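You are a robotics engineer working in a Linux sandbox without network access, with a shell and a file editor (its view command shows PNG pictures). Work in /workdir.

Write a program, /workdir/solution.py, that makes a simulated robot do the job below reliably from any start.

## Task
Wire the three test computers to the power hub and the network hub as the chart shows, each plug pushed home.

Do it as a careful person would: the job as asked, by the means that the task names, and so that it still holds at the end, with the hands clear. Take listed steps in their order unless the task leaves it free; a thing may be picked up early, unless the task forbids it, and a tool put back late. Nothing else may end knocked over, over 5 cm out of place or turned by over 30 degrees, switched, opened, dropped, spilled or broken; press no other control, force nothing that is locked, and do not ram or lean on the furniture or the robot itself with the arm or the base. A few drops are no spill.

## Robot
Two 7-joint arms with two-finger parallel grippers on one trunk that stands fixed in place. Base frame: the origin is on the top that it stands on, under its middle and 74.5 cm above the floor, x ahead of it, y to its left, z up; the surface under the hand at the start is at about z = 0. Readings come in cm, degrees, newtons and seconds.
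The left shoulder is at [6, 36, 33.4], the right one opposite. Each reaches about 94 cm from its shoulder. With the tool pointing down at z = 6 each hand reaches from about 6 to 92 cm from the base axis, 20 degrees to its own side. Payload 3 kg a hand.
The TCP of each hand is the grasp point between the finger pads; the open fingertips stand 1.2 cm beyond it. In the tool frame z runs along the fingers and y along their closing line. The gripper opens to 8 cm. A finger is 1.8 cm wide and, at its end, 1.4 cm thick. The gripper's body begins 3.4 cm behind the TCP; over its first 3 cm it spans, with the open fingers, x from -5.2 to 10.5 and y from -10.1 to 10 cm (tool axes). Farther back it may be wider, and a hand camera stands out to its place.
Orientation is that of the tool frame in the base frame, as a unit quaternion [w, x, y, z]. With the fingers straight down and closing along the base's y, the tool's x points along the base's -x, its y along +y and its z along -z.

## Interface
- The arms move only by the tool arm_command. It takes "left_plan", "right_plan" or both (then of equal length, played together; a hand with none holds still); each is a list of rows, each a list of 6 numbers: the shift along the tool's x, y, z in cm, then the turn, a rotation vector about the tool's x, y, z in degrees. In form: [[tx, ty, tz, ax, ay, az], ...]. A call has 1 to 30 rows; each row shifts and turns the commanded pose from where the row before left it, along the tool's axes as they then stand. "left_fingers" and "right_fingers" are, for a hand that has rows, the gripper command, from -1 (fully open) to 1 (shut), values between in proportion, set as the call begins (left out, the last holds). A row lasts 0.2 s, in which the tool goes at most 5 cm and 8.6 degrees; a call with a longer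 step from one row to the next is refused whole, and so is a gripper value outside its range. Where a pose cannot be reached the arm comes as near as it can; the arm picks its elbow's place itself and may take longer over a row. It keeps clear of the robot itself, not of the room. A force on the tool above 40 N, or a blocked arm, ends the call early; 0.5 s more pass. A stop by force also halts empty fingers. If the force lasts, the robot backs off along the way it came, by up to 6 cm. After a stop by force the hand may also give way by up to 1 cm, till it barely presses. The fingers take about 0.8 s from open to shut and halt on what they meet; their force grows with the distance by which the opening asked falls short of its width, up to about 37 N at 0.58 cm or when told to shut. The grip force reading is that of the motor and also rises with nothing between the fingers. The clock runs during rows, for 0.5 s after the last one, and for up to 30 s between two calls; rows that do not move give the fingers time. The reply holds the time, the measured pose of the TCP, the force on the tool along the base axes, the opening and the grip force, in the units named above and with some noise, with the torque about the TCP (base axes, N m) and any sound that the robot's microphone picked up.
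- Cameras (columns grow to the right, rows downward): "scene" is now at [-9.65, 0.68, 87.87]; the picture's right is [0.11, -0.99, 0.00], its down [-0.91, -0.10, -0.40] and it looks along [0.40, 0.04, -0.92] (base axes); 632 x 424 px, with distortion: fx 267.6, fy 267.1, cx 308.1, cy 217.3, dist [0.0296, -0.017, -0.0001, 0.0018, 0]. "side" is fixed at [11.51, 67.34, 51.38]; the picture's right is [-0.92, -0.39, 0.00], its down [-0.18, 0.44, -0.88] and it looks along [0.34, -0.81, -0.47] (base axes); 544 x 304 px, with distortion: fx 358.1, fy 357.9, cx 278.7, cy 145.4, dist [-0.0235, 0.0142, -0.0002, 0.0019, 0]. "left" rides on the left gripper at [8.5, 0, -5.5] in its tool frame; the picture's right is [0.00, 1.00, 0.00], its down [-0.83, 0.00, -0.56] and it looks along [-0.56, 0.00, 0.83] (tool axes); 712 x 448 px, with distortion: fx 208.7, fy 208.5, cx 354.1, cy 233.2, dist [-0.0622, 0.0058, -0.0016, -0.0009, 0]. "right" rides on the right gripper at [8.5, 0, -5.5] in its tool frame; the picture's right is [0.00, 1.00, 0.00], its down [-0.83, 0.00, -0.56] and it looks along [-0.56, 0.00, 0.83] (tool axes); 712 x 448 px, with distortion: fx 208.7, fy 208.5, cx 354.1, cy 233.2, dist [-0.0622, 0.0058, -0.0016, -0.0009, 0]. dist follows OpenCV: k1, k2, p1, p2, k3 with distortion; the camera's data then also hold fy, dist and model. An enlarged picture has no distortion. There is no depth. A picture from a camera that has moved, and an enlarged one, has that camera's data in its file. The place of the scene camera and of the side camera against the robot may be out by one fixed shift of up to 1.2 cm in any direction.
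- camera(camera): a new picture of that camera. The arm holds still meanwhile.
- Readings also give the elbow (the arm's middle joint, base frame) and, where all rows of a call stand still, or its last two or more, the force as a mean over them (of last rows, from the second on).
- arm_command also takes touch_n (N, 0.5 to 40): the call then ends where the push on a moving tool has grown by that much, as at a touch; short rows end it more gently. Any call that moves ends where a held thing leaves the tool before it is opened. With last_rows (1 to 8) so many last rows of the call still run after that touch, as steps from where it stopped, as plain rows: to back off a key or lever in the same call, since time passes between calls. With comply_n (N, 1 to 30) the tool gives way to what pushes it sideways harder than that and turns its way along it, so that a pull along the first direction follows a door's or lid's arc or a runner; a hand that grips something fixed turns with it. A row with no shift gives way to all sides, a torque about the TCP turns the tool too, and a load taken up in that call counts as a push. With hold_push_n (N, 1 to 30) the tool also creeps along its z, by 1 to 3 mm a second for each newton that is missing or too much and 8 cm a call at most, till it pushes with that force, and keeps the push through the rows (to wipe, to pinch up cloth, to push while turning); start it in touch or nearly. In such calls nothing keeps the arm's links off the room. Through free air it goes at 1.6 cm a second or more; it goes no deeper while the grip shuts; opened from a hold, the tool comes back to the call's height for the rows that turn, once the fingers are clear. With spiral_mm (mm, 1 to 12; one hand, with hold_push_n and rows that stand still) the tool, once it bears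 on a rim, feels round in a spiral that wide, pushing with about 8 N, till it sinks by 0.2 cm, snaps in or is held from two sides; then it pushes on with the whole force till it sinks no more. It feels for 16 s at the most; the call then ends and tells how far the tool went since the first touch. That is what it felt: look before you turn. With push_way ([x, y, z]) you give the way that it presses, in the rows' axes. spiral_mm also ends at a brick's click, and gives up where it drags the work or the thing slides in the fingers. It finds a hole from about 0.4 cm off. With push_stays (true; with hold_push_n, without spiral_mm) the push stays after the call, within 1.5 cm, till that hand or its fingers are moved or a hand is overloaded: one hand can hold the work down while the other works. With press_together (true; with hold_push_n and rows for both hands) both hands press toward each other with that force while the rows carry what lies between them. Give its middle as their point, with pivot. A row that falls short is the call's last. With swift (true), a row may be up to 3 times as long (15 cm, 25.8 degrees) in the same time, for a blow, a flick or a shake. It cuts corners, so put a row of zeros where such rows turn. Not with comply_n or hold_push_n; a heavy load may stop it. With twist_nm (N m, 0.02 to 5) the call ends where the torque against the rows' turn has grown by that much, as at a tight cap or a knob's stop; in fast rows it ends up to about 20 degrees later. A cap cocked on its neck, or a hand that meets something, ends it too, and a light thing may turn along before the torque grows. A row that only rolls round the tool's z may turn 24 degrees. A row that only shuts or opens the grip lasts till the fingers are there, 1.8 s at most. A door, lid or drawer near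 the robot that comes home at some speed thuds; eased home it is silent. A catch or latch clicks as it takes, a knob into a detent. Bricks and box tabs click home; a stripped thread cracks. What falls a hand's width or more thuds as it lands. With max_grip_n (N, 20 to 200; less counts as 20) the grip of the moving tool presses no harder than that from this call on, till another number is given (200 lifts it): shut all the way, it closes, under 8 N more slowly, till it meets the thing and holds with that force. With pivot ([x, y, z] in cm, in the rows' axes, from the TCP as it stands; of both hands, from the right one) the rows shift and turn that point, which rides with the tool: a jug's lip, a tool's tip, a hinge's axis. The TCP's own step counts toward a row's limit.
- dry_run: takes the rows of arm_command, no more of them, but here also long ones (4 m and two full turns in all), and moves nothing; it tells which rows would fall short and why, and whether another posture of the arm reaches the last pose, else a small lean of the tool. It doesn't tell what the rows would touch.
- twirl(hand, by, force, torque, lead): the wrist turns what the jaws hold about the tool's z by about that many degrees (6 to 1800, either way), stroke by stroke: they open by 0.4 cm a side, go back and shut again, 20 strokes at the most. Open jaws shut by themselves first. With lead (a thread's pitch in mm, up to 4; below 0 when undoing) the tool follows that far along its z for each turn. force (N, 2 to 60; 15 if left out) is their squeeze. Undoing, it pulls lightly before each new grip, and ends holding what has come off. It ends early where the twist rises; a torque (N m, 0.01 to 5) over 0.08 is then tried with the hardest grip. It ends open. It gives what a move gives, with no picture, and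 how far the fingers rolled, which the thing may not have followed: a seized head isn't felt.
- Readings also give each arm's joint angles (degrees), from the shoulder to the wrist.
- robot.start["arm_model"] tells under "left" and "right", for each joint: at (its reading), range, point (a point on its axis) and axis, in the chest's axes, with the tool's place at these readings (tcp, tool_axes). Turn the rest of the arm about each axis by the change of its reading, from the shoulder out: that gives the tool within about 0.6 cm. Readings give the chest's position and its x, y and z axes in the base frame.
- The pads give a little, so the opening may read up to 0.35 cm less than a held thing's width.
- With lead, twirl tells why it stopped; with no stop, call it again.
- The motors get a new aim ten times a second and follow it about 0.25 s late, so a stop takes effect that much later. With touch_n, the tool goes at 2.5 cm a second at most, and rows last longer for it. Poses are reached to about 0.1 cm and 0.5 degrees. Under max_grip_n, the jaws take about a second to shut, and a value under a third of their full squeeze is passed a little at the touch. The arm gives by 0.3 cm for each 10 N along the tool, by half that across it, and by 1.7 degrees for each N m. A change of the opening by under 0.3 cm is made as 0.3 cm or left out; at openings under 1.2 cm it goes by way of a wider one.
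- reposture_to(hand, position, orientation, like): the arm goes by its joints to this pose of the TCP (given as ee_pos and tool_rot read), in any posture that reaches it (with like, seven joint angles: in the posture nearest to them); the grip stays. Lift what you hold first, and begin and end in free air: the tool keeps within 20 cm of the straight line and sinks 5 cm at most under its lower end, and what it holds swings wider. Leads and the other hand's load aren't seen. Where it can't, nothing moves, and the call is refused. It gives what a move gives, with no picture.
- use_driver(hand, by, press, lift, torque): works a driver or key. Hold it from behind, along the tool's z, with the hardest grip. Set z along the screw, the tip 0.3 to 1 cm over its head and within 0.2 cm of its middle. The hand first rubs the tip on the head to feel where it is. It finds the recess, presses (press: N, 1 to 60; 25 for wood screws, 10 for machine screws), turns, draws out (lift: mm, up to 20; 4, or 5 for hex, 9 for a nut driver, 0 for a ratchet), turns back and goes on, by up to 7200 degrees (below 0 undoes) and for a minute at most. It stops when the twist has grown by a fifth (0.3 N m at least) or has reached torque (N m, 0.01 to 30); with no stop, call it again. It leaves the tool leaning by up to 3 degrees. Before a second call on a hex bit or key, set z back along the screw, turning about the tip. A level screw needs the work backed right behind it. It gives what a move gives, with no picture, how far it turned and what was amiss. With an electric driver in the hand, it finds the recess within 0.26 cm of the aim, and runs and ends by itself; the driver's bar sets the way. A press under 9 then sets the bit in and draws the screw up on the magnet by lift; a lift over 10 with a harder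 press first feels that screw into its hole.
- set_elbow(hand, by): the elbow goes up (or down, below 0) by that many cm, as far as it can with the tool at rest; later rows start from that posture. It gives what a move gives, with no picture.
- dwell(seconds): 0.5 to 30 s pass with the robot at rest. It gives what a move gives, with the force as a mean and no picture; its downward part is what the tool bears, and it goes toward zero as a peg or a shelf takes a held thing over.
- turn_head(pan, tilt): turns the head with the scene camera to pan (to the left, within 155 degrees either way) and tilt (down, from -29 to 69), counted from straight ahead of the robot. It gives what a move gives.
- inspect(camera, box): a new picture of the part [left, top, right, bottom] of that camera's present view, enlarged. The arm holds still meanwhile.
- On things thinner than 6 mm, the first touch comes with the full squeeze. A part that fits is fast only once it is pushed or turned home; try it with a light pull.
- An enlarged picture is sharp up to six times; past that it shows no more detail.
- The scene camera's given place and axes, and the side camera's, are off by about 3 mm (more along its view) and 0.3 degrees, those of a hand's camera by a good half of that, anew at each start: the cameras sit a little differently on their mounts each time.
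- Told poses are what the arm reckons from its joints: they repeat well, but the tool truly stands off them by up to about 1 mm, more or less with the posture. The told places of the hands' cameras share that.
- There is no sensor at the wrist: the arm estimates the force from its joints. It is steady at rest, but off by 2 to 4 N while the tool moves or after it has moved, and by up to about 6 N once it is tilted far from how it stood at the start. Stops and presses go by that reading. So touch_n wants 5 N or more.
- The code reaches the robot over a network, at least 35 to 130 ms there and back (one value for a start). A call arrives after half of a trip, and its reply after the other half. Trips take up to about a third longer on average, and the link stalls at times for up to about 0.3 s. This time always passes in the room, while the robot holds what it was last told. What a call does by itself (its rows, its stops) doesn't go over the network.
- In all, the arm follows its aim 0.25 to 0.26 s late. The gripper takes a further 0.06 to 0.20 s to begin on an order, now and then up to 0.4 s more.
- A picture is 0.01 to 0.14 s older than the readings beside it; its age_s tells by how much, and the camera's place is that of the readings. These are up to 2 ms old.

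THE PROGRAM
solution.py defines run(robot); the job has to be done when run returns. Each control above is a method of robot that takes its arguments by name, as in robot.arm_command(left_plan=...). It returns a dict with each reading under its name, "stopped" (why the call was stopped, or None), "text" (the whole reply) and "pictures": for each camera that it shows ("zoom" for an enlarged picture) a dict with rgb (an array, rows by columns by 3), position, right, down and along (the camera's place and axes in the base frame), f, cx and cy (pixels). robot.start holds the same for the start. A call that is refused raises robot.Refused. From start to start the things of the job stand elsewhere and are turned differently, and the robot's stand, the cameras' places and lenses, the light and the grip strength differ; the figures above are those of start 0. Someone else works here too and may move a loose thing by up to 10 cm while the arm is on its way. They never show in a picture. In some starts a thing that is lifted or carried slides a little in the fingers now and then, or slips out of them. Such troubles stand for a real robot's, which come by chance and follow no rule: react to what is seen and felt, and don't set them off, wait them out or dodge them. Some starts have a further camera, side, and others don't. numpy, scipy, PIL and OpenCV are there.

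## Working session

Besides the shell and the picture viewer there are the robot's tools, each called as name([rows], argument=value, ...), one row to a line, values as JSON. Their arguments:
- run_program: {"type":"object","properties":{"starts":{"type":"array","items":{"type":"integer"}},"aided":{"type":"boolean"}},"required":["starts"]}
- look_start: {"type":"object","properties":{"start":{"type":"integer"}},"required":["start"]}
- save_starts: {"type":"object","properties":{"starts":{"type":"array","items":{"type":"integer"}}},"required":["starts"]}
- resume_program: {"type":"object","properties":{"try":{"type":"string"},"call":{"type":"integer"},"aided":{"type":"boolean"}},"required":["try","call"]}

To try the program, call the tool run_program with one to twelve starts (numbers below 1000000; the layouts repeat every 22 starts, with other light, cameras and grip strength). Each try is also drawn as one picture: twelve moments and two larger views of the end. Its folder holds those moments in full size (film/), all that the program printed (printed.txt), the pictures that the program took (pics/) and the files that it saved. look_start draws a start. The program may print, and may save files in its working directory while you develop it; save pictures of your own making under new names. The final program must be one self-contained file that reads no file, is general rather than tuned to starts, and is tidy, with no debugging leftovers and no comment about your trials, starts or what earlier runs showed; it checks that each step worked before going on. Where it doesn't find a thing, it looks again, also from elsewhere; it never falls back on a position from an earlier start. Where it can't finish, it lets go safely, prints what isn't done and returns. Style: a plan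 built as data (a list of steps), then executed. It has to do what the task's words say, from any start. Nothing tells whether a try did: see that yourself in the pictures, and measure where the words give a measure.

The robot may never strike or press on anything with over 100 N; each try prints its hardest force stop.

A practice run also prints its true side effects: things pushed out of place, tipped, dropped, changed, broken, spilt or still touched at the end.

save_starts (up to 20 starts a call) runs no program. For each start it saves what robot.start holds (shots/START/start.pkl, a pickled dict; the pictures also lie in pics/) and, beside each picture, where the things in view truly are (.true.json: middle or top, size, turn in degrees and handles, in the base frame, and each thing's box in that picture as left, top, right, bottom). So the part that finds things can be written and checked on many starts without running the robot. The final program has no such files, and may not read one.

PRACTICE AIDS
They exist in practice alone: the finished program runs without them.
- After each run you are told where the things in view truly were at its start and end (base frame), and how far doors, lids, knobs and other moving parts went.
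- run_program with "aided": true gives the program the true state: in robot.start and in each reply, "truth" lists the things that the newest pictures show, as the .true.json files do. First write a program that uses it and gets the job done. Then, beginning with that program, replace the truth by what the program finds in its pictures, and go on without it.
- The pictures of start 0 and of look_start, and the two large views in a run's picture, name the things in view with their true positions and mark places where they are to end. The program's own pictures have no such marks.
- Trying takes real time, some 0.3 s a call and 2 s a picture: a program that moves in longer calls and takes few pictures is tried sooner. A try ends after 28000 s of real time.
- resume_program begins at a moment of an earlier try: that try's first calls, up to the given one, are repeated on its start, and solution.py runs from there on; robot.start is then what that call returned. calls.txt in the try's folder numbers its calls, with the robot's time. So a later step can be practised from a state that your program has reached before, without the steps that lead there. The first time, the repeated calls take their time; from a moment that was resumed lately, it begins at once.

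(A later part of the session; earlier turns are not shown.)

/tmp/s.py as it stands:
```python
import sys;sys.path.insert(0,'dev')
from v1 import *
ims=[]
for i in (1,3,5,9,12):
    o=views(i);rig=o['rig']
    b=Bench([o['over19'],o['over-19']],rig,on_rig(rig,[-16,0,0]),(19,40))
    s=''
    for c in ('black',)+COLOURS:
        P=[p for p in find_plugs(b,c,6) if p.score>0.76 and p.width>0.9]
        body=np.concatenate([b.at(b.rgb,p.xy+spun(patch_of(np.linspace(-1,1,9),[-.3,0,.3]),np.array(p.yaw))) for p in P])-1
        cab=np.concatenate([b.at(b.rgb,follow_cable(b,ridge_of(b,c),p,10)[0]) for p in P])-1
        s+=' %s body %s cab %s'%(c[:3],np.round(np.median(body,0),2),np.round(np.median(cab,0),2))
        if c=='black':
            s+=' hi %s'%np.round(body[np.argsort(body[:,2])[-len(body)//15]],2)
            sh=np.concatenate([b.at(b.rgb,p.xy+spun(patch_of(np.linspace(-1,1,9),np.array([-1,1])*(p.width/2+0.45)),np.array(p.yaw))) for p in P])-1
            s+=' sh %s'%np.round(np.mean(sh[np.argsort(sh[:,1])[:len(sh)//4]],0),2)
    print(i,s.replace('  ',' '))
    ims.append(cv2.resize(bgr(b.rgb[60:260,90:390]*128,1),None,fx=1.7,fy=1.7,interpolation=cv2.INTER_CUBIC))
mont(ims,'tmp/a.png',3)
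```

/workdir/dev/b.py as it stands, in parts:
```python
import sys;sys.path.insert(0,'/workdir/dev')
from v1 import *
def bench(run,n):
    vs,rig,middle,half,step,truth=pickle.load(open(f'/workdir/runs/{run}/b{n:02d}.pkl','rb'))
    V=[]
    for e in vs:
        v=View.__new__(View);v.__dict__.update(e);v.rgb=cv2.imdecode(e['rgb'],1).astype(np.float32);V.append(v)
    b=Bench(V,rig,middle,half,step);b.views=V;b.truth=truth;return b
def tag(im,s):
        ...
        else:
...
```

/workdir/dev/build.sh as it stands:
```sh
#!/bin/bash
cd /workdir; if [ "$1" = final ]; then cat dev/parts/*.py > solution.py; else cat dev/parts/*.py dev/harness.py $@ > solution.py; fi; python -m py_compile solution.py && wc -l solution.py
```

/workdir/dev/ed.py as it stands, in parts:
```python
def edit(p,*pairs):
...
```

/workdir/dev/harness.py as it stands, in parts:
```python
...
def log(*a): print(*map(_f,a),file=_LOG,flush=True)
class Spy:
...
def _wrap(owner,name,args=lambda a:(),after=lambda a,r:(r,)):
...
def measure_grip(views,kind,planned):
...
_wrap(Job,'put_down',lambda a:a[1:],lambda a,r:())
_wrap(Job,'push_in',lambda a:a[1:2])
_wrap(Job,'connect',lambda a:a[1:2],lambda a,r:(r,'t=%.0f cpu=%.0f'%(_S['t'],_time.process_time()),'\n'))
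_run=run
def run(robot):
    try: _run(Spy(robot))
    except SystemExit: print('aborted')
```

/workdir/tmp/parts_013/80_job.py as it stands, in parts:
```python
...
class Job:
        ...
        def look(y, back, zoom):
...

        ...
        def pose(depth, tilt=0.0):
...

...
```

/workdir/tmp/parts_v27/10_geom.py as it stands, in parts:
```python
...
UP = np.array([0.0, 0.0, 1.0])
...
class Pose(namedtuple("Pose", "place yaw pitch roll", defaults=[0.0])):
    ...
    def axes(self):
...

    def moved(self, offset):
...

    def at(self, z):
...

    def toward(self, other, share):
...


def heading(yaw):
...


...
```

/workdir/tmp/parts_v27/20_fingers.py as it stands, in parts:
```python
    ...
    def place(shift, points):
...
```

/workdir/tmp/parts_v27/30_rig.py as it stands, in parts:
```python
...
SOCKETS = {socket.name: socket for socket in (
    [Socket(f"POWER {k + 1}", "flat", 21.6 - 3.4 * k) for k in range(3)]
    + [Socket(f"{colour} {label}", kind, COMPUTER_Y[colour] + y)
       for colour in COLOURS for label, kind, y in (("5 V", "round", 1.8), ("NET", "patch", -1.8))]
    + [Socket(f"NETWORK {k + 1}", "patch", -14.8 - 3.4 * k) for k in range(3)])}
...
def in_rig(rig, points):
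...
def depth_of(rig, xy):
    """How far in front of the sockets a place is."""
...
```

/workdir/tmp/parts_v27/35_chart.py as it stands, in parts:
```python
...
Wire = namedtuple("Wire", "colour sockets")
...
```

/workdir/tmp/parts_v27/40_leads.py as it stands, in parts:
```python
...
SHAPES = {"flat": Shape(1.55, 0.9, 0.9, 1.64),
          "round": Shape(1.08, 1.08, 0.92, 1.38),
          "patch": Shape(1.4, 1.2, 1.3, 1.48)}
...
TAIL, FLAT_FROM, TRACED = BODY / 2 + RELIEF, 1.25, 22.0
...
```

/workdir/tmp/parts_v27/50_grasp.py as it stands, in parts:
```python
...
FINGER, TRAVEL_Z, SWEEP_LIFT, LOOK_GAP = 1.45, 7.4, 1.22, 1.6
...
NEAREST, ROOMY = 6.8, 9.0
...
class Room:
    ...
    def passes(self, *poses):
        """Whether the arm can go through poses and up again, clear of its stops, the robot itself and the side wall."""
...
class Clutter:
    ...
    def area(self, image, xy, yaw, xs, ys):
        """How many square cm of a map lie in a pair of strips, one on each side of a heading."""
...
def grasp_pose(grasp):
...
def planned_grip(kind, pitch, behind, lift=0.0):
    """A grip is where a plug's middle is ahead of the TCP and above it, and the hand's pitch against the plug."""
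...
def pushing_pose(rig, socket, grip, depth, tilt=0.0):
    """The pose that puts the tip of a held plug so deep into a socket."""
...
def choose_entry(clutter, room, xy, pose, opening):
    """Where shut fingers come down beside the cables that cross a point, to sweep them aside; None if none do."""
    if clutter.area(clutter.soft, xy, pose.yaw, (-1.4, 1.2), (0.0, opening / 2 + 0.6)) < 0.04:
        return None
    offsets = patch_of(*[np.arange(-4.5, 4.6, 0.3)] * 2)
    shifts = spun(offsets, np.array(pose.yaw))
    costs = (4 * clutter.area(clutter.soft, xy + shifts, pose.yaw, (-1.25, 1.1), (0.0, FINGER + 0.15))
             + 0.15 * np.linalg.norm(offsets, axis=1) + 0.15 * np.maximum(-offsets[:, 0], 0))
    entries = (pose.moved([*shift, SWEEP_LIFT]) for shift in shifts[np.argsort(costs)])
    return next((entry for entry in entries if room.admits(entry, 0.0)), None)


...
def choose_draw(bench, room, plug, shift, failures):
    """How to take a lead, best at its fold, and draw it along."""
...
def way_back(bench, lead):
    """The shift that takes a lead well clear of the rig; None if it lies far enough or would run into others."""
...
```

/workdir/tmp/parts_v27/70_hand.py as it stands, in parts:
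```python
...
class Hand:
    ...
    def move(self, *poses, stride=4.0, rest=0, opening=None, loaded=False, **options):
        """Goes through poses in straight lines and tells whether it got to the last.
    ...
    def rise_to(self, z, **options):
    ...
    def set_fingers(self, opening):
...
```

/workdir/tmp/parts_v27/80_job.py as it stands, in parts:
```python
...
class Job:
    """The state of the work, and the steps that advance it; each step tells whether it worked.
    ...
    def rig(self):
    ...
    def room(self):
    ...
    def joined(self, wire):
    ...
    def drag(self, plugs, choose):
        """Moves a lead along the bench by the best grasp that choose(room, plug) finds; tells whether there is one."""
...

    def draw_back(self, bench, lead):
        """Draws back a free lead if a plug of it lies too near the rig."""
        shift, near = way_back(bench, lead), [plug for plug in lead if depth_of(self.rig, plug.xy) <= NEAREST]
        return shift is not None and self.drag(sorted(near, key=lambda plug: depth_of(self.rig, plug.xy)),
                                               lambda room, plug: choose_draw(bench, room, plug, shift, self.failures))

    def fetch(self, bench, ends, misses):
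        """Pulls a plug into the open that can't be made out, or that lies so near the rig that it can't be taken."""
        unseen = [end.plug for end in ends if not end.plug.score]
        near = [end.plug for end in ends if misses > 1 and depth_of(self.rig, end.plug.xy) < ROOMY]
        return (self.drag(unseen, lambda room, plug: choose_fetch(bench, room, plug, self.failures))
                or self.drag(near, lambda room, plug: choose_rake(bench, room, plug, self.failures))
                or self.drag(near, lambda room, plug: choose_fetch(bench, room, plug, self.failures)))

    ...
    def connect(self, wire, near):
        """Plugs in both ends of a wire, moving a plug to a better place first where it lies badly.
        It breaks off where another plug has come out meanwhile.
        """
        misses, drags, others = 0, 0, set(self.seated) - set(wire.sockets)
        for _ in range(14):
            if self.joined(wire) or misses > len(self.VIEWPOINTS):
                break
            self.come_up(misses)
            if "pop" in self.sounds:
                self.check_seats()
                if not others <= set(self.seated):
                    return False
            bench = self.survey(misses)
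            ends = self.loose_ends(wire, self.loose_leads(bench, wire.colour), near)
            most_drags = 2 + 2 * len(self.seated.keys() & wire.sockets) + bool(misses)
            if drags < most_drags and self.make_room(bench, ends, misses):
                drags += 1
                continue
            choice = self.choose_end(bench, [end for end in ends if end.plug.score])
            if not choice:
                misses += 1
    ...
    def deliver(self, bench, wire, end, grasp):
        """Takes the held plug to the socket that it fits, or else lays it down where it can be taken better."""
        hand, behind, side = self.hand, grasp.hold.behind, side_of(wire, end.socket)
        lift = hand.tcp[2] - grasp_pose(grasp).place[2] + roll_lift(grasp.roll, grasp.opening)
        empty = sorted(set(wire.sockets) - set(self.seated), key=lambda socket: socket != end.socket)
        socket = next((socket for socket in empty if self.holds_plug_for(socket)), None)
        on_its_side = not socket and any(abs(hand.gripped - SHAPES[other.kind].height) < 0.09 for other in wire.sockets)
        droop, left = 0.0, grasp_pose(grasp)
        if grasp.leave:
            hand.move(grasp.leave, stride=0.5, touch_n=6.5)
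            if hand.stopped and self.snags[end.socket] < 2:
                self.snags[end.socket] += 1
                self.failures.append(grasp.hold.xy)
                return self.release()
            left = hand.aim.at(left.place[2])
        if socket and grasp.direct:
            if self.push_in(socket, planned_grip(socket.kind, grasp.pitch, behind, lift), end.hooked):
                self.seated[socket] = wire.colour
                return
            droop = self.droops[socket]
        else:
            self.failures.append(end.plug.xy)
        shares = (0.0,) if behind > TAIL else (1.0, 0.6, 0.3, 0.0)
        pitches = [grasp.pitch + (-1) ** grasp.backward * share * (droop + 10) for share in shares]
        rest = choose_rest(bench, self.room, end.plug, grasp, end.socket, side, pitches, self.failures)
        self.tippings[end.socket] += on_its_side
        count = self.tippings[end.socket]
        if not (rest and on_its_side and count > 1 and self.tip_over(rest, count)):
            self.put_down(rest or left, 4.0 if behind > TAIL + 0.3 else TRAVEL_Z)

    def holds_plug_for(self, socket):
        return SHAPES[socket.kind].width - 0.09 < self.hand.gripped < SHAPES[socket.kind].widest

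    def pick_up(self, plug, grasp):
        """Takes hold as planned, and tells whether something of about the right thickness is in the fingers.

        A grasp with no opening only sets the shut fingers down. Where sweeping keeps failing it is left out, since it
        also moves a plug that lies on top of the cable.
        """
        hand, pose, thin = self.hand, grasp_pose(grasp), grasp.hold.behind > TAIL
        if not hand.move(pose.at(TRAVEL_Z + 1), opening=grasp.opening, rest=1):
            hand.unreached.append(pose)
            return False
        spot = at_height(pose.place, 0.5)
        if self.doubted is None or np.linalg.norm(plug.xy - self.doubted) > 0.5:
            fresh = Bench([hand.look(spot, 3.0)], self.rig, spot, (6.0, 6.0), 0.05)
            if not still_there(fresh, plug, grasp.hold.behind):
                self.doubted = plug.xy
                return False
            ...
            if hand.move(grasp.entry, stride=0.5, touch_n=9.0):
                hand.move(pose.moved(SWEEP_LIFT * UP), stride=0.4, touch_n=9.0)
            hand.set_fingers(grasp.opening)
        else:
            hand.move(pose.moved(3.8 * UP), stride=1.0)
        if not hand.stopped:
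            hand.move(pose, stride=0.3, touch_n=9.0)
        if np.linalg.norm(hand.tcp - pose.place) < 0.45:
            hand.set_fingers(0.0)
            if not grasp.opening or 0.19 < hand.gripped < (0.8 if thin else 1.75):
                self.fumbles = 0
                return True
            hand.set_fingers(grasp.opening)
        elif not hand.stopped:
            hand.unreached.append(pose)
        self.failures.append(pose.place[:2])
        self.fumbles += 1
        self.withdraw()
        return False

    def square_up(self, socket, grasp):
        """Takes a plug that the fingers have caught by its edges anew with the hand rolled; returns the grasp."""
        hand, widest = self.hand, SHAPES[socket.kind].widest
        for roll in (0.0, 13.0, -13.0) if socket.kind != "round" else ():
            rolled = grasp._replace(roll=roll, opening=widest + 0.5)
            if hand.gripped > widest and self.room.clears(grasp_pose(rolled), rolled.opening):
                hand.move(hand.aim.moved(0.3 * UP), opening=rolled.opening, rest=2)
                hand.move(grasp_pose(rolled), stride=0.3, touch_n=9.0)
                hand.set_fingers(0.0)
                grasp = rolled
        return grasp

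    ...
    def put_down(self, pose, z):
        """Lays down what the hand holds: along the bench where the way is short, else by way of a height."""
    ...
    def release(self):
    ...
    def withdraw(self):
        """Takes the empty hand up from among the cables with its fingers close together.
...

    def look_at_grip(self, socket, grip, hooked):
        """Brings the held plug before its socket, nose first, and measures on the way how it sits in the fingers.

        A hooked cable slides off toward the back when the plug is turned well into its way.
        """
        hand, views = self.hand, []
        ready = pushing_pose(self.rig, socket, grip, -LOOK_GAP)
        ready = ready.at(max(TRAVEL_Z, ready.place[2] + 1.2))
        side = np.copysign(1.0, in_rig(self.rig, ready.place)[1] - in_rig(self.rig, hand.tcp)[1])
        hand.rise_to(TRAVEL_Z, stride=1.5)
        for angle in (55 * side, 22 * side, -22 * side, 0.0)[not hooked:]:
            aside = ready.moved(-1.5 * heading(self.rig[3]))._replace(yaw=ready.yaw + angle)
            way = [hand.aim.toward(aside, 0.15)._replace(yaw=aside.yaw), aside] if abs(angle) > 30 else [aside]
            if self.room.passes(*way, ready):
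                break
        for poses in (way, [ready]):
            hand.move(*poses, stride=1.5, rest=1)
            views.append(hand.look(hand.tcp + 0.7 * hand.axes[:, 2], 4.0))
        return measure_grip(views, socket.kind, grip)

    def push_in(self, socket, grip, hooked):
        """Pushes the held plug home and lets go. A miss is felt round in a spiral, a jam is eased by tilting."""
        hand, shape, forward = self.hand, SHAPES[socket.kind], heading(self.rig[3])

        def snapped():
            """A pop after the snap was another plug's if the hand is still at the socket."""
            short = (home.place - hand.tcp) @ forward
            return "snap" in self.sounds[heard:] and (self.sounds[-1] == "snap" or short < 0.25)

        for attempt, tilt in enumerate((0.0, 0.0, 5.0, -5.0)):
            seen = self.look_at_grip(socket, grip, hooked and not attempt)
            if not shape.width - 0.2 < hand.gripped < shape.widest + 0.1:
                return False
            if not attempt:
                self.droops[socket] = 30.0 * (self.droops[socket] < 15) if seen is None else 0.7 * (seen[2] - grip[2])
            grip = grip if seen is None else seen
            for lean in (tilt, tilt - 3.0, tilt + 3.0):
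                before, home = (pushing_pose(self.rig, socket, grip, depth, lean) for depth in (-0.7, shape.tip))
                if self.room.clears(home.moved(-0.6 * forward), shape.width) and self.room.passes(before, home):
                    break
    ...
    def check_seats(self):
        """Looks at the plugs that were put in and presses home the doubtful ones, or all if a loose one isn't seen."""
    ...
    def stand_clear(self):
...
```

```bash
cd /workdir; ls runs | tail -30; cat dev/q.py; cat dev/f.py; cat dev/s.py; cat tmp/x1.py
```

```text
043_start108
044_start110
044_start112
044_start113
044_start114
044_start116
044_start117
044_start118
044_start119
044_start120
044_start123
044_start130
044_start133
045_start133
046_start133
047_start133
048_start113
049_start137
049_start143
049_start144
049_start146
049_start147
049_start148
049_start149
049_start151
049_start152
049_start153
049_start155
049_start238
050_start146
import sys,re;sys.path.insert(0,'/workdir/dev')
from b import *
# montage of the surveys of a run: q.py run first count [every]
run=sys.argv[1];first=int(sys.argv[2]);count=int(sys.argv[3])
L=open(f'/workdir/runs/{run}/log.txt').read().split('\n')
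S=[];cur=None
for l in L:
    m=re.search(r'#(\d+) loose_leads B(\d+)',l)
    if m and (not S or S[-1][0]!=int(m[2])): S.append([int(m[2]),'#'+m[1],None])
    m=re.search(r'chosen <(\w+) \w+ \[\s*([-\d.]+)\s+([-\d.]+)\s*\] y(\S+).*G\(.* b(\S+)',l)
    if m and S: S[-1][2]=(float(m[2]),float(m[3]));S[-1][1]+=' b'+m[5]
    for k,t in (('pick_up -> False',' miss'),('put_down',' put'),('pop',' POP')):
        if k in l and S and 'seats' not in l: S[-1][1]+=t
    m=re.search(r'push_in (.*) -> (\w)',l)
    if m: S[-1][1]+=' '+m[1].replace('NETWORK','N').replace('POWER','P')+('' if m[2]=='T' else ' FAIL')
ims=[]
for n,t,xy in S[first:first+count]:
    b=bench(run,n);rgb=b.rgb.copy()
    im=np.clip(rgb*np.array([95,125,150]),0,255).astype(np.uint8)[...,::-1].copy();im[~b.seen]=30
    if xy: cv2.circle(im,tuple(b.pixels(np.array(xy)).astype(int)),26,(0,255,0),1,cv2.LINE_AA)
    im=cv2.resize(im[25:335,90:770],None,fx=.68,fy=.68,interpolation=cv2.INTER_AREA)
    cv2.putText(im,f'B{n} {t}',(4,im.shape[0]-6),0,0.45,(255,255,255),1,cv2.LINE_AA);ims.append(im)
mont(ims,'/workdir/tmp/a.png',3);print(len(S))
import sys,re,time;sys.path.insert(0,'/workdir/dev')
from b import *
class FR:
    def __init__(s,i): s.start=pickle.load(open(f'/workdir/shots/{i%22}/start.pkl','rb'))
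def job_for(run,rig,seated=()):
    j=Job(FR(int(run.split('start')[1])));j.seated={SOCKETS[n]:c for n,c in seated}
    S=SOCKETS;j.wires=[Wire(c,(S[a],S[b])) for c,a,b in (('black','POWER 1','red 5 V'),('black','POWER 2','yellow 5 V'),('black','POWER 3','blue 5 V'),('red','red NET','NETWORK 1'),('yellow','yellow NET','NETWORK 2'),('blue','blue NET','NETWORK 3'))]
    for h in j.hands:
        h.rig=rig;p=j.lookout(h);q=h.arm.follow(h.joints,[h.aim,p,p,p])[-1]
        q=np.array(h.arm.upright(p,q));q=h.arm.follow(q,[p]*8)[-1];h.joints=q;h.aim=p
    j.hand=j.hands[1];return j
def G(x):
    if not x: return None
    p=grasp_pose(x);return 'G(%s y%.0f p%.0f r%.0f o%.1f b%.1f%s%s c%.1f)'%(np.round(p.place,1),*p[1:],x.opening,x.hold.behind,' back' if x.backward else '',' direct' if x.direct else '',x.cost)+(' in' if x.entry else '')+(' leave' if x.leave else '')
import sys,re,glob
for pat in sys.argv[1:]:
  for d in sorted(glob.glob(f'/workdir/runs/{pat}*')):
    L=open(d+'/log.txt').read().split('\n');print('==',d.split('/')[-1],open(d+'/printed.txt').read().strip()[-200:].replace('\n',' '))
    n={'in':0,'sweep':0,'roll':0,'spiral':0};look='';t='';stops=[];sp=0
    for l in L:
        s=re.sub(r'\s+',' ',l.strip()).replace('[ ','[').replace(' ]',']')
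        if 'chosen' in s: look=s.split('chosen ')[1];stops=[];sp=0
        if 'touch [' in s: stops.append(s.split('touch ')[1].split()[-1].rstrip(']'))
        if 'pick_up' in s: n['sweep']+=' in[' in look;n['roll']+=not re.search(' r-?0 ',look)
        if 'spiral#' in s: n['spiral']+=1;sp+=1;continue
        if 'push_in' in s and 'True' in s:
            n['in']+=1
            if sp: print(' ',s.split()[0],'spirals',sp,'|',look)
        if 'connect' in s: t=s.split('-> ')[1]
        if re.search('pick_up -> False|put_down|push_in.*False|unroll',s): print(' ',s[:70],*stops[-1:],'|',look)
        elif re.search(r'pop|snag|blocked|limit|connect.*False|press_home|elbow|jump|regrip|squared|seat.*False|tip_over|ABORT|None\)|thud|error|choose_end -> None|calibrate.*False|left the',s) and 'plan_wiring' not in s: print(' ',s[:170])
    print('  ',n,t)

def run(robot):
    raw=robot;robot=Spy(robot)
    robot.start={**robot.start,'pictures':{n:robot.camera(camera=n)['pictures'][n] for n in('left','right')}}
    job=Job(robot)
    for h in job.hands: h.rig=np.array([40.45,-7.0,4.16,0.0])
    job.hand=h=job.hands[1]
    s=SOCKETS['yellow NET'];grip=planned_grip('patch',4,0.0)
    ready=pushing_pose(h.rig,s,grip,-LOOK_GAP);ready=ready.at(max(TRAVEL_Z,ready.place[2]+1.2))
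    h.rise_to(TRAVEL_Z,stride=1.5);robot.camera(camera='left')
    aside=ready.moved(-1.5*heading(0))._replace(yaw=ready.yaw+55)
    h.move(h.aim.toward(aside,0.15)._replace(yaw=aside.yaw),stride=1.5,rest=1);robot.camera(camera='left')
    a=h.aim;n=int(np.linalg.norm(aside.place-a.place)/0.5)
    for k in range(1,n+1):
        h.move(a.toward(aside,k/n),stride=0.5,loaded=True);print(k,h.tcp,_S['force'],job.sounds)
        if k%8==0 or job.sounds: robot.camera(camera='left');robot.camera(camera='scene')
        if job.sounds: break
```

```bash
cd /workdir; python tmp/t29.py | tail -40; cat runs/050_start146/printed.txt | cut -c1-150
```

```text
036_start106 HOOKED swings 1 #289 chosen <red patch [19.7 -30.1] y168 s0.42 w0.43> G([20. -30.1 1.5] y-192 p12 r0 o2.2 b0.0 direct c0.2) red NET left []
036_start106 HOOKED swings 3 #319 chosen <red patch [31.7 -34.9] y-11 s1.00 w1.40> G([31.4 -34.9 1.5] y-11 p12 r-0 o2.2 b0.0 direct c0.2) red NET left []
036_start106 HOOKED swings 5 #353 chosen <red patch [31. -29.] y11 s0.96 w1.49> G([21.1 -29.7 1.6] y-22 p-22 r-0 o2.0 b10.3 c7.1) in[0.1 0.3] red NET left []
036_start128        swings 0 #336 chosen <red patch [36.2 -26.6] y58 s0.80 w0.34> G([30.9 -34.7 1.5] y34 p12 r0 o2.1 b9.3 c9.9) in[0.5 -0.7] red NET left ['heard#355 pop [31.8 -18.02 36.36]']
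040_start172 HOOKED swings 2 #332 chosen <red patch [29.2 0.7] y55 s0.79 w0.55> G([29.1 0.7 1.6] y55 p-4 r-5 o2.2 b0.0 direct c1.3) in[-0.7 0.5] NETWORK 1 left []
040_start172        swings 0 #362 chosen <red patch [27.4 -9.6] y67 s1.00 w1.65> G([27.4 -9.7 1.4] y77 p-4 r0 o2.8 b0.0 direct c0.8) in[-0.6 0.1] leave red NET ['heard#426 pop [31.92 -17.46 35.42]']
040_start172        swings 0 #583 chosen <red patch [30.8 -6.4] y147 s0.89 w1.34> G([31.9 -11.7 1.6] y-133 p-30 r-0 o2.0 b6.8 back c10.8) in[-0.7 1.] red NET l ['heard#593 pop [29.87 -14.4 2.15]']
041_start194 HOOKED swings 1 #379 chosen <black flat [36.4 5.4] y70 s0.38 w1.65> G([30.4 -1.2 1.5] y15 p12 r0 o2.4 b9.3 c12.2) leave POWER 3 right []
041_start194 HOOKED swings 0 #405 chosen <black flat [36.3 4.7] y68 s0.91 w1.75> G([29. -2.1 1.5] y24 p12 r0 o2.4 b10.3 c12.5) leave POWER 3 left ['heard#413 pop [28.28 -3.5 2.11]']
042_start108        swings 0 #311 chosen <black flat [29. -1.6] y4 s0.86 w1.70> G([28.8 -1.6 1.4] y4 p4 r0 o2.5 b0.0 direct c0.0) in[-0. -0.] leave POWER 3 lef ['heard#325 pop [34.83 7.86 7.55]']
042_start111        swings 0 #517 chosen <black flat [37.1 -2.1] y58 s0.70 w1.44> G([36.9 -2.1 1.6] y42 p4 r-5 o2.9 b0.0 direct c1.0) red 5 V right ['heard#545 snap, pop [43.86 -2.18 4.46]', 'heard#546 pop [42.05 -2.12 4.41]']
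042_start115 HOOKED swings 3 #397 chosen <yellow patch [34. -29.8] y-71 s0.92 w1.40> G([28.8 -20.7 1.5] y-30 p12 r-0 o2.4 b10.3 c7.1) yellow NET left []
042_start115 HOOKED swings 4 #417 chosen <yellow patch [35.4 -27.6] y-52 s0.94 w1.35> G([29.5 -21.4 1.5] y-25 p12 r-0 o2.4 b8.3 c6.0) yellow NET left []
042_start115 HOOKED swings 5 #437 chosen <yellow patch [35.9 -23.5] y-18 s0.84 w1.39> G([30.5 -21.8 1.5] y-13 p12 r-0 o2.0 b5.3 c5.1) leave yellow NET left []
042_start122 HOOKED swings 1 #325 chosen <red patch [36.9 -45.3] y-4 s1.00 w1.45> G([36.8 -45.3 1.6] y-4 p-4 r5 o2.3 b0.0 direct c0.9) red NET right []
042_start122 HOOKED swings 1 #375 chosen <yellow patch [35.3 -43.1] y-3 s1.00 w1.50> G([34.6 -43.1 1.7] y-3 p-10 r5 o2.3 b0.7 direct c2.5) in[0.9 0.5] yellow N []
044_start113 HOOKED swings 2 #458 chosen <yellow patch [25.9 -21.6] y9 s0.96 w1.45> G([25.7 -21.7 1.4] y9 p4 r0 o2.3 b0.0 direct c0.9) in[0.4 -0.5] yellow NET  []
044_start114 HOOKED swings 0 #294 chosen <black round [37.3 12.3] y36 s0.96 w1.15> G([36.9 12.1 1.5] y28 p20 r0 o2.3 b0.0 direct c0.4) yellow 5 V right []
044_start114 HOOKED swings 2 #486 chosen <yellow patch [37.6 -34.5] y-52 s0.92 w1.44> G([36.8 -33.6 1.5] y-42 p20 r-0 o2.6 b0.7 direct c2.5) in[-0.2 -1.1] NETW []
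044_start133        swings 0 #113 chosen <black flat [34.7 12.1] y49 s0.96 w1.60> G([27.7 5.8 1.4] y48 p4 r0 o2.0 b9.3 c6.5) in[-0.9 0.8] POWER 1 right ['heard#129 pop, thud [36.75 -13. 36.42]']
044_start133        swings 2 drag ['heard#346 pop [33.57 -15.02 3.9]']
044_start133 HOOKED swings 0 #507 chosen <black flat [30.9 10.3] y70 s0.99 w1.59> G([30.9 10.1 1.4] y70 p4 r0 o2.4 b0.0 direct c0.0) POWER 2 right []
049_start137 HOOKED swings 3 #390 chosen <yellow patch [34.3 -29.8] y-69 s0.91 w1.40> G([29. -20.9 1.4] y-43 p4 r-0 o2.0 b10.3 c6.1) yellow NET left []
049_start137 HOOKED swings 5 #431 chosen <yellow patch [29.7 -20.3] y33 s1.00 w1.45> G([29.6 -20.5 1.4] y33 p4 r0 o2.3 b0.0 direct c0.7) in[0. -0.] leave yello []
049_start144 HOOKED swings 1 #336 chosen <red patch [37. -45.6] y-6 s1.00 w1.44> G([36.9 -45.6 1.4] y-6 p-4 r-0 o2.3 b0.0 direct c0.2) red NET right []
049_start144 HOOKED swings 1 #400 chosen <yellow patch [35.6 -42.7] y5 s1.00 w1.54> G([34.9 -42.7 1.5] y5 p-10 r0 o2.4 b0.7 direct c2.6) in[1.5 -0.2] yellow NE []
049_start146 HOOKED swings 0 #231 chosen <yellow patch [32. -28.6] y-27 s0.70 w0.94> G([31.7 -28.5 1.4] y-17 p4 r-0 o2.6 b0.0 direct c1.5) in[-0.4 -1.1] yellow ['heard#238 pop [34.57 -8.84 7.42]', 'heard#249 pop [31.9 -7.84 36.46]']
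049_start146 HOOKED swings 2 #376 chosen <red patch [30.3 -18.8] y-3 s1.00 w1.45> G([30.1 -18.8 1.4] y-3 p4 r-0 o2.3 b0.0 direct c0.0) red NET left []
049_start146 HOOKED swings 1 #557 chosen <blue patch [31.6 -13.4] y92 s0.98 w1.30> G([31.4 -13.7 1.8] y-268 p4 r-10 o2.2 b0.0 direct c1.0) leave NETWORK 3 left []
049_start146 HOOKED swings 1 #581 chosen <blue patch [29.3 -15.3] y121 s1.00 w1.25> G([29.3 -15.6 1.6] y-239 p4 r-5 o2.2 b0.0 direct c0.9) NETWORK 3 left []
049_start146 HOOKED swings 1 #596 chosen <blue patch [29.3 -15.3] y122 s1.00 w1.30> G([29.3 -15.4 1.4] y-228 p-4 r0 o2.6 b0.0 direct c3.6) NETWORK 3 left []
049_start146 HOOKED swings 2 #675 chosen <blue patch [30.7 -20.4] y152 s1.00 w1.25> G([30.7 -20.5 1.4] y-208 p-4 r0 o2.2 b0.0 direct c1.8) in[0.4 0.8] NETWORK  []
049_start146 HOOKED swings 3 #695 chosen <blue patch [30.7 -20.] y143 s1.00 w1.30> G([30.7 -20. 1.4] y-207 p-4 r0 o2.6 b0.0 direct c3.8) in[-0.3 0.1] NETWORK 3 []
049_start146        swings 0 #720 chosen <blue patch [27.5 -19.2] y-83 s0.54 w0.75> G([27.5 -19.1 1.4] y-83 p-4 r-0 o2.2 b0.0 direct c1.6) in[1.5 0.2] blue NET ['heard#725 pop [29.04 -18.92 2.92]']
049_start153 HOOKED swings 2 #241 chosen <red patch [27.7 -18.7] y-48 s1.00 w1.45> G([27.6 -18.5 1.4] y-48 p4 r-0 o2.3 b0.0 direct c0.5) in[-0. -0.4] red NET l []
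049_start153 HOOKED swings 2 #338 chosen <yellow patch [26.2 -20.7] y36 s0.96 w1.45> G([26. -20.9 1.4] y36 p4 r0 o2.3 b0.0 direct c0.6) in[0.3 -0.5] yellow NET []
049_start155 HOOKED swings 2 #417 chosen <black round [34.9 5.2] y83 s0.99 w1.10> G([34.8 4.7 1.5] y75 p20 r0 o2.2 b0.0 direct c0.4) yellow 5 V right []
049_start155 HOOKED swings 2 #442 chosen <black round [34.4 5.6] y84 s0.98 w1.10> G([34.4 5.5 1.4] y92 p-4 r0 o2.2 b0.0 direct c0.3) yellow 5 V right []
1 [ 32.24 -25.09   7.41] [1.4, -4.5, -0.5] []
2 [ 32.29 -24.58   7.41] [0.5, -5.7, -0.2] []
3 [ 32.36 -24.18   7.41] [0.8, -3.5, 0.1] []
4 [ 32.42 -23.57   7.4 ] [3.5, -3.5, -0.9] []
5 [ 32.5  -23.03   7.37] [3.0, -4.9, 0.5] []
6 [ 32.6  -22.58   7.43] [1.0, -4.4, -1.0] []
7 [ 32.66 -22.06   7.37] [-0.1, -3.9, -0.8] []
8 [ 32.68 -21.58   7.3 ] [1.3, -5.6, -1.2] []
9 [ 32.72 -21.07   7.4 ] [-0.4, -3.7, -1.5] []
10 [ 32.75 -20.53   7.34] [1.8, -5.0, -0.6] []
11 [ 32.88 -20.05   7.32] [1.1, -4.9, 0.1] []
12 [ 32.86 -19.47   7.3 ] [0.9, -3.9, 0.0] []
13 [ 33.05 -18.97   7.3 ] [-0.5, -3.6, 0.7] []
14 [ 33.1  -18.46   7.25] [-0.5, -4.5, -0.5] []
15 [ 33.15 -17.86   7.33] [1.0, -4.3, 1.1] []
16 [ 33.21 -17.37   7.28] [0.6, -2.5, -1.3] []
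17 [ 33.29 -16.88   7.28] [1.1, -4.2, 0.6] []
18 [ 33.34 -16.38   7.27] [-0.4, -3.1, 0.2] []
19 [ 33.39 -15.94   7.35] [2.0, -5.7, -0.7] []
20 [ 33.47 -15.47   7.28] [1.3, -6.1, -0.7] []
21 [ 33.57 -14.94   7.29] [0.0, -5.1, -1.5] []
22 [ 33.63 -14.33   7.22] [-0.9, -6.0, -0.6] []
23 [ 33.71 -13.83   7.25] [0.1, -3.9, -0.2] []
24 [ 33.81 -13.26   7.16] [-1.4, -5.4, -0.9] []
25 [ 33.84 -12.85   7.22] [1.1, -6.7, -1.0] []
26 [ 33.9  -12.33   7.27] [0.7, -6.9, -0.1] []
27 [ 34.01 -11.95   7.3 ] [0.5, -10.9, -1.6] []
28 [ 34.07 -11.47   7.3 ] [0.1, -11.5, -0.6] []
29 [ 34.14 -11.04   7.33] [0.2, -12.7, -0.5] []
30 [ 34.23 -10.51   7.28] [2.5, -12.2, -1.6] []
31 [34.27 -9.64  7.12] [1.0, -3.2, -0.4] ['pop']
```

```bash
cd /workdir; cat > tmp/e.py <<'EOF'
from ed import edit
edit('parts/80_job.py',
(('    def draw_back(self','    def fetch(self'),'''    def draw_back(self, bench, lead):
        """Draws back a free lead if a plug of it lies too near the rig, as far as an arm can."""
        shift, plugs = way_back(bench, lead), sorted(lead, key=lambda plug: depth_of(self.rig, plug.xy))
        near = [plug for plug in plugs if depth_of(self.rig, plug.xy) <= NEAREST]
        return shift is not None and any(
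            self.drag(near, lambda room, plug: choose_draw(bench, room, plug, share * shift, self.failures))
            for share in (1.0, 0.7, 0.5))

'''),
('''        if socket and grasp.direct:
            if self.push_in(socket, planned_grip(socket.kind, grasp.pitch, behind, lift), end.hooked):
                self.seated[socket] = wire.colour
                return
''','''        if socket and grasp.direct:
            grip = planned_grip(socket.kind, grasp.pitch, behind, lift)
            wary = end.hooked or grasp.entry or grasp.leave
            if not self.bring(socket, grip, end.hooked, wary and self.snags[end.socket] < 2):
                self.snagged(end, grasp)
                return self.put_down(left, TRAVEL_Z)
            if self.push_in(socket, grip):
                self.seated[socket] = wire.colour
                return self.withdraw() if wary else None
'''),
('''                self.snags[end.socket] += 1
                self.failures.append(grasp.hold.xy)
                return self.release()
''','''                self.snagged(end, grasp)
                return self.release()
'''),
('''    def holds_plug_for(''','''    def snagged(self, end, grasp):
        self.snags[end.socket] += 1
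        self.failures.append(grasp.hold.xy)

    def holds_plug_for('''),
('''        hand, pose, thin = self.hand, grasp_pose(grasp), grasp.hold.behind > TAIL
        if not hand.move(pose.at(TRAVEL_Z + 1)''','''        hand, pose = self.hand, grasp_pose(grasp)
        if not hand.move(pose.at(TRAVEL_Z + 1)'''),
('''            hand.set_fingers(0.0)
            if not grasp.opening or 0.19 < hand.gripped < (0.8 if thin else 1.75):
                self.fumbles = 0
''','''            if self.pinch(plug, grasp):
                self.fumbles = 0
'''),
('''    def square_up(''','''    def pinch(self, plug, grasp):
        """Shuts the fingers and tells whether they hold about what was meant.

        A cable that eludes them is sought a little lower, and then higher if it may be hanging from a socket.
        """
        hand, thin = self.hand, grasp.hold.behind > TAIL
        tries = [(0.2, -0.15), (0.15, 1.6)] if plug.partner.socket and self.fumbles else [(0.2, -0.15)]
        hand.set_fingers(0.0)
        for least, rise in tries if thin and grasp.opening else ():
            if hand.gripped < least:
                hand.set_fingers(grasp.opening)
                hand.move(grasp_pose(grasp).moved(rise * UP), stride=0.4, touch_n=9.0)
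                hand.set_fingers(0.0)
        return not grasp.opening or 0.15 < hand.gripped < (0.8 if thin else 1.75)

    def square_up('''),
(('    def look_at_grip(self','        hand, shape, forward = self.hand, SHAPES[socket.kind], heading(self.rig[3])\n\n        def snapped'),
'''    def ready_pose(self, socket, grip):
        ready = pushing_pose(self.rig, socket, grip, -LOOK_GAP)
        return ready.at(max(TRAVEL_Z, ready.place[2] + 1.2))

    def bring(self, socket, grip, hooked=False, wary=False):
        """Brings the held plug near its socket, nose first; a wary hand stops where it is held back, and tells so.

        A hooked cable slides off toward the back when the plug is turned well into its way.
        """
        hand, ready, guard = self.hand, self.ready_pose(socket, grip), {"touch_n": 6.0} if wary else {}
        side = np.copysign(1.0, in_rig(self.rig, ready.place)[1] - in_rig(self.rig, hand.tcp)[1])
        if not hand.rise_to(TRAVEL_Z, stride=1.5, **guard) and wary and hand.stopped:
            return False
        for angle in (55 * side, 22 * side, -22 * side, 0.0)[not hooked:]:
            aside = ready.moved(-1.5 * heading(self.rig[3]))._replace(yaw=ready.yaw + angle)
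            way = [hand.aim.toward(aside, 0.15)._replace(yaw=aside.yaw), aside] if abs(angle) > 30 else [aside]
            if self.room.passes(*way, ready):
                break
        hand.move(*way, stride=1.5, rest=1, **guard)
        return not (wary and hand.stopped)

    def look_at_grip(self, socket, grip):
        """How the held plug sits in the fingers, seen from where it was brought and from right before its socket."""
        hand = self.hand
        first = hand.look(hand.tcp + 0.7 * hand.axes[:, 2], 4.0)
        hand.move(self.ready_pose(socket, grip), stride=1.5, rest=1)
        return measure_grip([first, hand.look(hand.tcp + 0.7 * hand.axes[:, 2], 4.0)], socket.kind, grip)

    def push_in(self, socket, grip):
        """Pushes the held plug home and lets go. A miss is felt round in a spiral, a jam is eased by tilting."""
'''),
('''            seen = self.look_at_grip(socket, grip, hooked and not attempt)
''','''            if attempt:
                self.bring(socket, grip)
            seen = self.look_at_grip(socket, grip)
'''),
('''        self.check_seats()
        wires = [wire for wire in self.wires if not self.joined(wire) and''','''        self.check_seats()
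        for hand in self.hands:
            hand.unreached.clear()
        wires = [wire for wire in self.wires if not self.joined(wire) and'''),
)
edit('parts/50_grasp.py',
('''             + 0.15 * np.linalg.norm(offsets, axis=1)''','''             + 0.25 * clutter.area(clutter.soft, xy + shifts, pose.yaw, (-1.6, 1.5), (0.0, FINGER + 0.75))
             + 0.15 * np.linalg.norm(offsets, axis=1)'''))
edit('harness.py',
("_wrap(Job,'push_in',lambda a:a[1:2])","_wrap(Job,'push_in',lambda a:a[1:2])\n_wrap(Job,'snagged',lambda a:a[1:2])\n_br=Job.bring\ndef _br2(s,so,g,h=False,w=False):\n    r=_br(s,so,g,h,w)\n    if w: log('      wary',r)\n    return r\nJob.bring=_br2"))
EOF
cd dev; PYTHONPATH=. python ../tmp/e.py; cd ..; awk 'length>120' dev/parts/*.py; grep -v "choose_grasp\|loose_leads\|look_closely\|still_there" runs/049_start146/log.txt | sed -n 1,60p | cut -c1-220
```

```text
  #9 calibrate right -> True [40.49 -7.01  4.14  0.12] [-0.05  0.01  0.01]
  #19 calibrate left -> True [40.47 -7.03  4.13 -0.03] [ 0.05  0.02 -0.33]
  #21 check_seats -> 0
  #24 choose_draw B01 L <yellow patch [ 39.  -33.7] y-34 s0.91 w1.43> [-7.53  2.02 -0.  ] -> G([ 33.  -30.1   1.4] y-32 p4 r-0 o2.0 b6.8 c1.5) leave
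  #24 choose_draw B01 L <yellow patch [ 36.8 -37.7] y-31 s0.97 w1.45> [-7.53  2.02 -0.  ] -> G([ 23.9 -26.6   1.5] y-124 p20 r-0 o2.0 b18.3 c0.3) leave
  #24 choose_draw B01 R <yellow patch [ 39.  -33.7] y-34 s0.91 w1.43> [-7.53  2.02 -0.  ] -> None
  #29 pick_up -> True (0.32) 0.02
      jump#36 False 1.76 [ 56.  17.  29. 105. -16.  69. -33.] [ 51.  14.  31. 115.  -8.  52. -39.] P([ 16.  -22.6  28. ] y-124 p-10 r0)
  #39 choose_draw B03 L <black flat [38.2 21.5] y-31 s0.69 w1.42> [-6.67 -1.78 -0.  ] -> None
  #39 choose_draw B03 L <black round [35.9 17.7] y-29 s0.93 w0.97> [-6.67 -1.78 -0.  ] -> G([32.5 19.5  1.5] y-28 p-16 r-0 o2.0 b4.3 c1.9) leave
  #39 choose_draw B03 R <black flat [38.2 21.5] y-31 s0.69 w1.42> [-6.67 -1.78 -0.  ] -> G([23.1 26.   1.5] y101 p20 r0 o1.3 b19.3 c5.6) in[-0.2  0.9] leave
  #39 choose_draw B03 R <black round [35.9 17.7] y-29 s0.93 w0.97> [-6.67 -1.78 -0.  ] -> G([32.4 19.5  1.5] y-28 p-10 r-0 o2.0 b4.3 c1.8) leave
  #44 pick_up -> True (0.29) -0.00
  #54 choose_draw B05 L <black flat [38.2 21.5] y-29 s0.68 w1.42> [-6.68  0.88 -0.  ] -> None
  #54 choose_draw B05 R <black flat [38.2 21.5] y-29 s0.68 w1.42> [-6.68  0.88 -0.  ] -> None
  #54 choose_draw B05 L <black flat [34.1 10.8] y-10 s0.86 w1.51> [-2.63 -0.35 -0.  ] -> G([27.3 12.   1.4] y-10 p-4 r-0 o2.0 b6.8 c1.7) leave
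  #54 choose_draw B05 R <black flat [34.1 10.8] y-10 s0.86 w1.51> [-2.63 -0.35 -0.  ] -> G([17.6 10.9  1.4] y96 p4 r0 o2.0 b18.3 c0.0) leave
  #61 pick_up -> True (0.38) -0.03
  #71 choose_draw B07 R <black flat [38.2 21.3] y-30 s0.68 w1.42> [-6.74 -0.01 -0.  ] -> G([29.5 26.5  1.6] y-36 p-22 r-0 o1.3 b10.3 c5.8) in[1.8 0.5] leave
  #71 choose_draw B07 L <black flat [38.2 21.3] y-30 s0.68 w1.42> [-6.74 -0.01 -0.  ] -> None
  #79 pick_up -> True (0.29) -0.06
  #89 plan_wiring -> ((POWER 3-blue 5 V [28.3  -3.83]) (blue NET-NETWORK 3 [ 29.31 -12.66]) (yellow NET-NETWORK 2 [ 31.46 -31.46]) (red NET-NETWORK 1 [ 27.58 -22.7 ]) (POWER 2-yellow 5 V [30.66  8.68]) (POWER 1-red 5 V [
  #91 loose_ends -> (E(<black flat [28.4 -1.4] y-0 s0.92 w1.57> POWER 3 t0.0 False) E(<black round [28.2 -6.2] y0 s0.95 w1.08> blue 5 V t0.0 False))
  #93 chosen <black flat [28.7 -1.3] y-1 s0.91 w1.64> G([28.5 -1.3  1.4] y-1 p4 r-0 o2.5 b0.0 direct c0.0) POWER 3 right
  #98 pick_up -> True (1.59) -0.03
      grip 13 [ 0.22 -0.9   4.  ] [0. 0. 0.]
      heard#107 snap [39.23  7.88  5.12]
  #110 push_in POWER 3 -> True
  #113 loose_ends -> (E(<black round [29.2 -6.1] y-60 s0.90 w0.96> blue 5 V t0.0 False))
  #117 chosen <black round [29.3 -5.9] y-59 s0.99 w1.05> G([29.2 -5.7  1.4] y-59 p4 r-0 o1.9 b0.0 direct c0.0) blue 5 V left
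  #122 pick_up -> True (1.09) -0.02
      grip 17 [ 0.22 -0.82  4.  ] [0. 0. 0.]
      heard#131 snap [ 38.99 -13.21   4.99]
  #134 push_in blue 5 V -> True
  #134 connect POWER 3-blue 5 V -> True t=252 cpu=31 

  #137 loose_ends -> (E(<blue patch [ 28.3 -14.5] y-26 s1.00 w1.49> NETWORK 3 t0.4 False) E(<blue patch [ 30.4 -10.4] y-27 s1.00 w1.44> blue NET t6.1 False))
  #139 chosen <blue patch [ 28.5 -14.6] y-25 s1.00 w1.50> G([ 28.3 -14.5   1.4] y-25 p4 r-0 o2.3 b0.0 direct c0.0) NETWORK 3 left
  #144 pick_up -> True (1.37) -0.02
      grip 21 [ 0.22 -0.76  4.  ] [0. 0. 0.]
      heard#153 snap [ 39.   -28.64   4.97]
  #156 push_in NETWORK 3 -> True
  #160 loose_ends -> (E(<blue patch [ 32.  -11.9] y51 s0.90 w1.47> blue NET t0.0 True))
  #160 choose_swing B22 L <blue patch [ 32.  -11.9] y51 s0.90 w1.47> -> G([ 29.1 -15.4   1.4] y39 p4 r0 o2.4 b4.3 c0.9) leave P([ 26.6 -18.5   1.9] y39 p4 r0)
  #165 pick_up -> True (0.32) 0.03
      stop#166 touch [ 27.41 -17.53   1.76]
  #174 loose_ends -> (E(<blue patch [ 31.1 -14.9] y49 s1.00 w1.45> blue NET t0.0 False))
  #176 chosen <blue patch [ 31.2 -14.8] y49 s1.00 w1.50> G([ 31.  -14.9   1.4] y49 p4 r0 o2.3 b0.0 direct c0.0) blue NET left
  #181 pick_up -> True (1.40) -0.06
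      regrip 27 [ 0.22 -0.72  4.  ] [-0.02  0.15  6.77]
      heard#190 snap [ 38.85 -16.83   4.7 ]
  #193 push_in blue NET -> True
  #193 connect blue NET-NETWORK 3 -> True t=348 cpu=38 

  #197 loose_ends -> (E(<yellow patch [ 31.8 -28.2] y-21 s0.92 w0.85> yellow NET t1.2 True) E(<yellow patch [ 31.3 -33.8] y-27 s0.99 w1.50> NETWORK 2 t9.8 False))
  #197 choose_swing B28 L <yellow patch [ 31.8 -28.2] y-21 s0.92 w0.85> -> G([ 21.6 -23.9   1.6] y-15 p-22 r-0 o2.0 b11.3 c4.0) in[-0.2 -0.6] leave P([ 17.6 -20.4   2.1] y39 p-22 r-0)
  #197 choose_swing B28 R <yellow patch [ 31.8 -28.2] y-21 s0.92 w0.85> -> None None
  #210 pick_up -> False (0.07) 18.49
  #213 loose_ends -> (E(<yellow patch [ 31.8 -28.2] y-24 s0.93 w0.85> yellow NET t1.2 True) E(<yellow patch [ 31.2 -33.9] y-27 s0.99 w1.50> NETWORK 2 t9.8 False))
  #213 choose_swing B30 L <yellow patch [ 31.8 -28.2] y-24 s0.93 w0.85> -> G([ 21.1 -23.6   1.6] y-11 p-30 r-0 o2.0 b12.3 c4.5) in[-0.2 -0.9] leave P([ 17.5 -20.4   2.1] y43 p-30 r-0)
```

```bash
cd /workdir; cat > tmp/e.py <<'EOF'
from ed import edit
edit('parts/80_job.py',
('''                return self.withdraw() if wary else None
''','''                if wary:
                    self.withdraw()
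                return
'''))
EOF
cd dev; PYTHONPATH=. python ../tmp/e.py; cd ..
cat > tmp/x1.py <<'EOF'

def run(robot):
    robot=Spy(robot)
    robot.start={**robot.start,'pictures':{n:robot.camera(camera=n)['pictures'][n] for n in('left','right')}}
    job=Job(robot);S=SOCKETS
    job.hands[0].rig=np.array([40.49,-7.01,4.14,0.12]);job.hands[0].shift=np.array([-0.05,0.01,0.01])
    job.hands[1].rig=np.array([40.47,-7.03,4.13,-0.03]);job.hands[1].shift=np.array([0.05,0.02,-0.33])
    job.hand=h=job.hands[1]
    job.wires=[Wire(c,(S[a],S[b])) for c,a,b in (('black','POWER 1','red 5 V'),('black','POWER 2','yellow 5 V'),('black','POWER 3','blue 5 V'),('red','red NET','NETWORK 1'),('yellow','yellow NET','NETWORK 2'),('blue','blue NET','NETWORK 3'))]
    job.seated={S['POWER 3']:'black',S['blue 5 V']:'black',S['NETWORK 3']:'blue',S['blue NET']:'blue'}
    if h.aim.place[2]<3:
        left=h.aim;s=S['yellow NET'];grip=planned_grip('patch',4,0.0)
        r=job.bring(s,grip,True,True);log('bring',r,h.tcp,job.sounds);robot.camera(camera='left')
        job.snags[s]+=1;job.failures.append(left.place[:2]);job.put_down(left,TRAVEL_Z);log(job.sounds)
    try: job.connect(job.wires[4],np.array([31.4,-31.4]))
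    except SystemExit: pass
    job.stand_clear()
EOF
dev/build.sh; python tmp/t9.py 1 18 2>&1 | tail -5; dev/build.sh tmp/x1.py
```

```text
2301 solution.py
1 K2>1 red blu K3>3 yel K1>2 0.8 | K2 d4.0 [-4.9 -1.6] 1.4 ; red d5.4 [-3.6  0.3] 1.5
18 red blu K3>3 K2>2 K1>1 yel 0.6 | K3 d4.4 [-4.5 -2.9] 0.5 ; blu d5.3 [-3.7  0.3] 0.8 ; yel d2.5 [-6.6  1.5] 2.3
2318 solution.py
```

resume_program(try="049_start146", call=236)

```text
start 146: the program ran to its end; ended at 619 s after 99 calls; force stops 0; side effects: none; picture: runs/051_start146/film.png
truly, at the start (base frame, cm): power lead middle [28.9, 24.8, 0.3]; flat power plug middle [38.4, 21.5, 0.5], turned -122.0 degrees; round power plug middle [36.0, 17.6, 0.6], turned -122.0 degrees; power lead middle [24.1, 10.5, 0.3]; flat power plug middle [34.2, 10.9, 0.5], turned -101.0 degrees; round power plug middle [33.4, 6.4, 0.6], turned -101.0 degrees; power lead middle [18.6, -3.5, 0.4]; flat power plug middle [28.5, -1.2, 0.5], turned -90.0 degrees; round power plug middle [28.3, -6.0, 0.6], turned -90.0 degrees; red patch lead middle [18.6, -18.5, 0.3]; red patch plug middle [28.8, -20.3, 0.6], turned -113.0 degrees; red patch plug middle [27.0, -24.6, 0.6], turned -113.0 degrees; yellow patch lead middle [29.3, -30.7, 0.3]; yellow patch plug middle [39.2, -33.6, 0.6], turned -119.0 degrees; yellow patch plug middle [36.9, -37.6, 0.6], turned -119.0 degrees; blue patch lead middle [20.6, -8.2, 0.3]
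truly, at the end (base frame, cm): power lead middle [22.3, 23.7, 0.3]; flat power plug middle [32.2, 22.9, 0.5], turned -110.0 degrees; round power plug middle [29.6, 15.4, 0.6], turned -130.0 degrees; power lead middle [21.1, 10.2, 0.3]; flat power plug middle [31.5, 11.5, 0.5], turned -98.0 degrees; round power plug middle [30.1, 6.3, 0.6], turned -93.0 degrees; power lead middle [31.1, -2.7, 2.8]; flat power plug middle [39.2, 7.8, 4.2], turned -90.0 degrees; round power plug middle [39.2, -13.2, 4.2], turned -90.0 degrees; red patch lead middle [18.7, -18.7, 0.3]; red patch plug middle [28.6, -20.8, 0.6], turned -117.0 degrees; red patch plug middle [27.4, -24.5, 0.6], turned -109.0 degrees; yellow patch lead middle [30.1, -16.8, 3.3]; yellow patch plug middle [39.4, -8.8, 4.2], turned -90.0 degrees; yellow patch plug middle [39.2, -25.1, 4.1], turned -93.0 degrees; blue patch lead middle [30.7, -20.3, 2.8]
```

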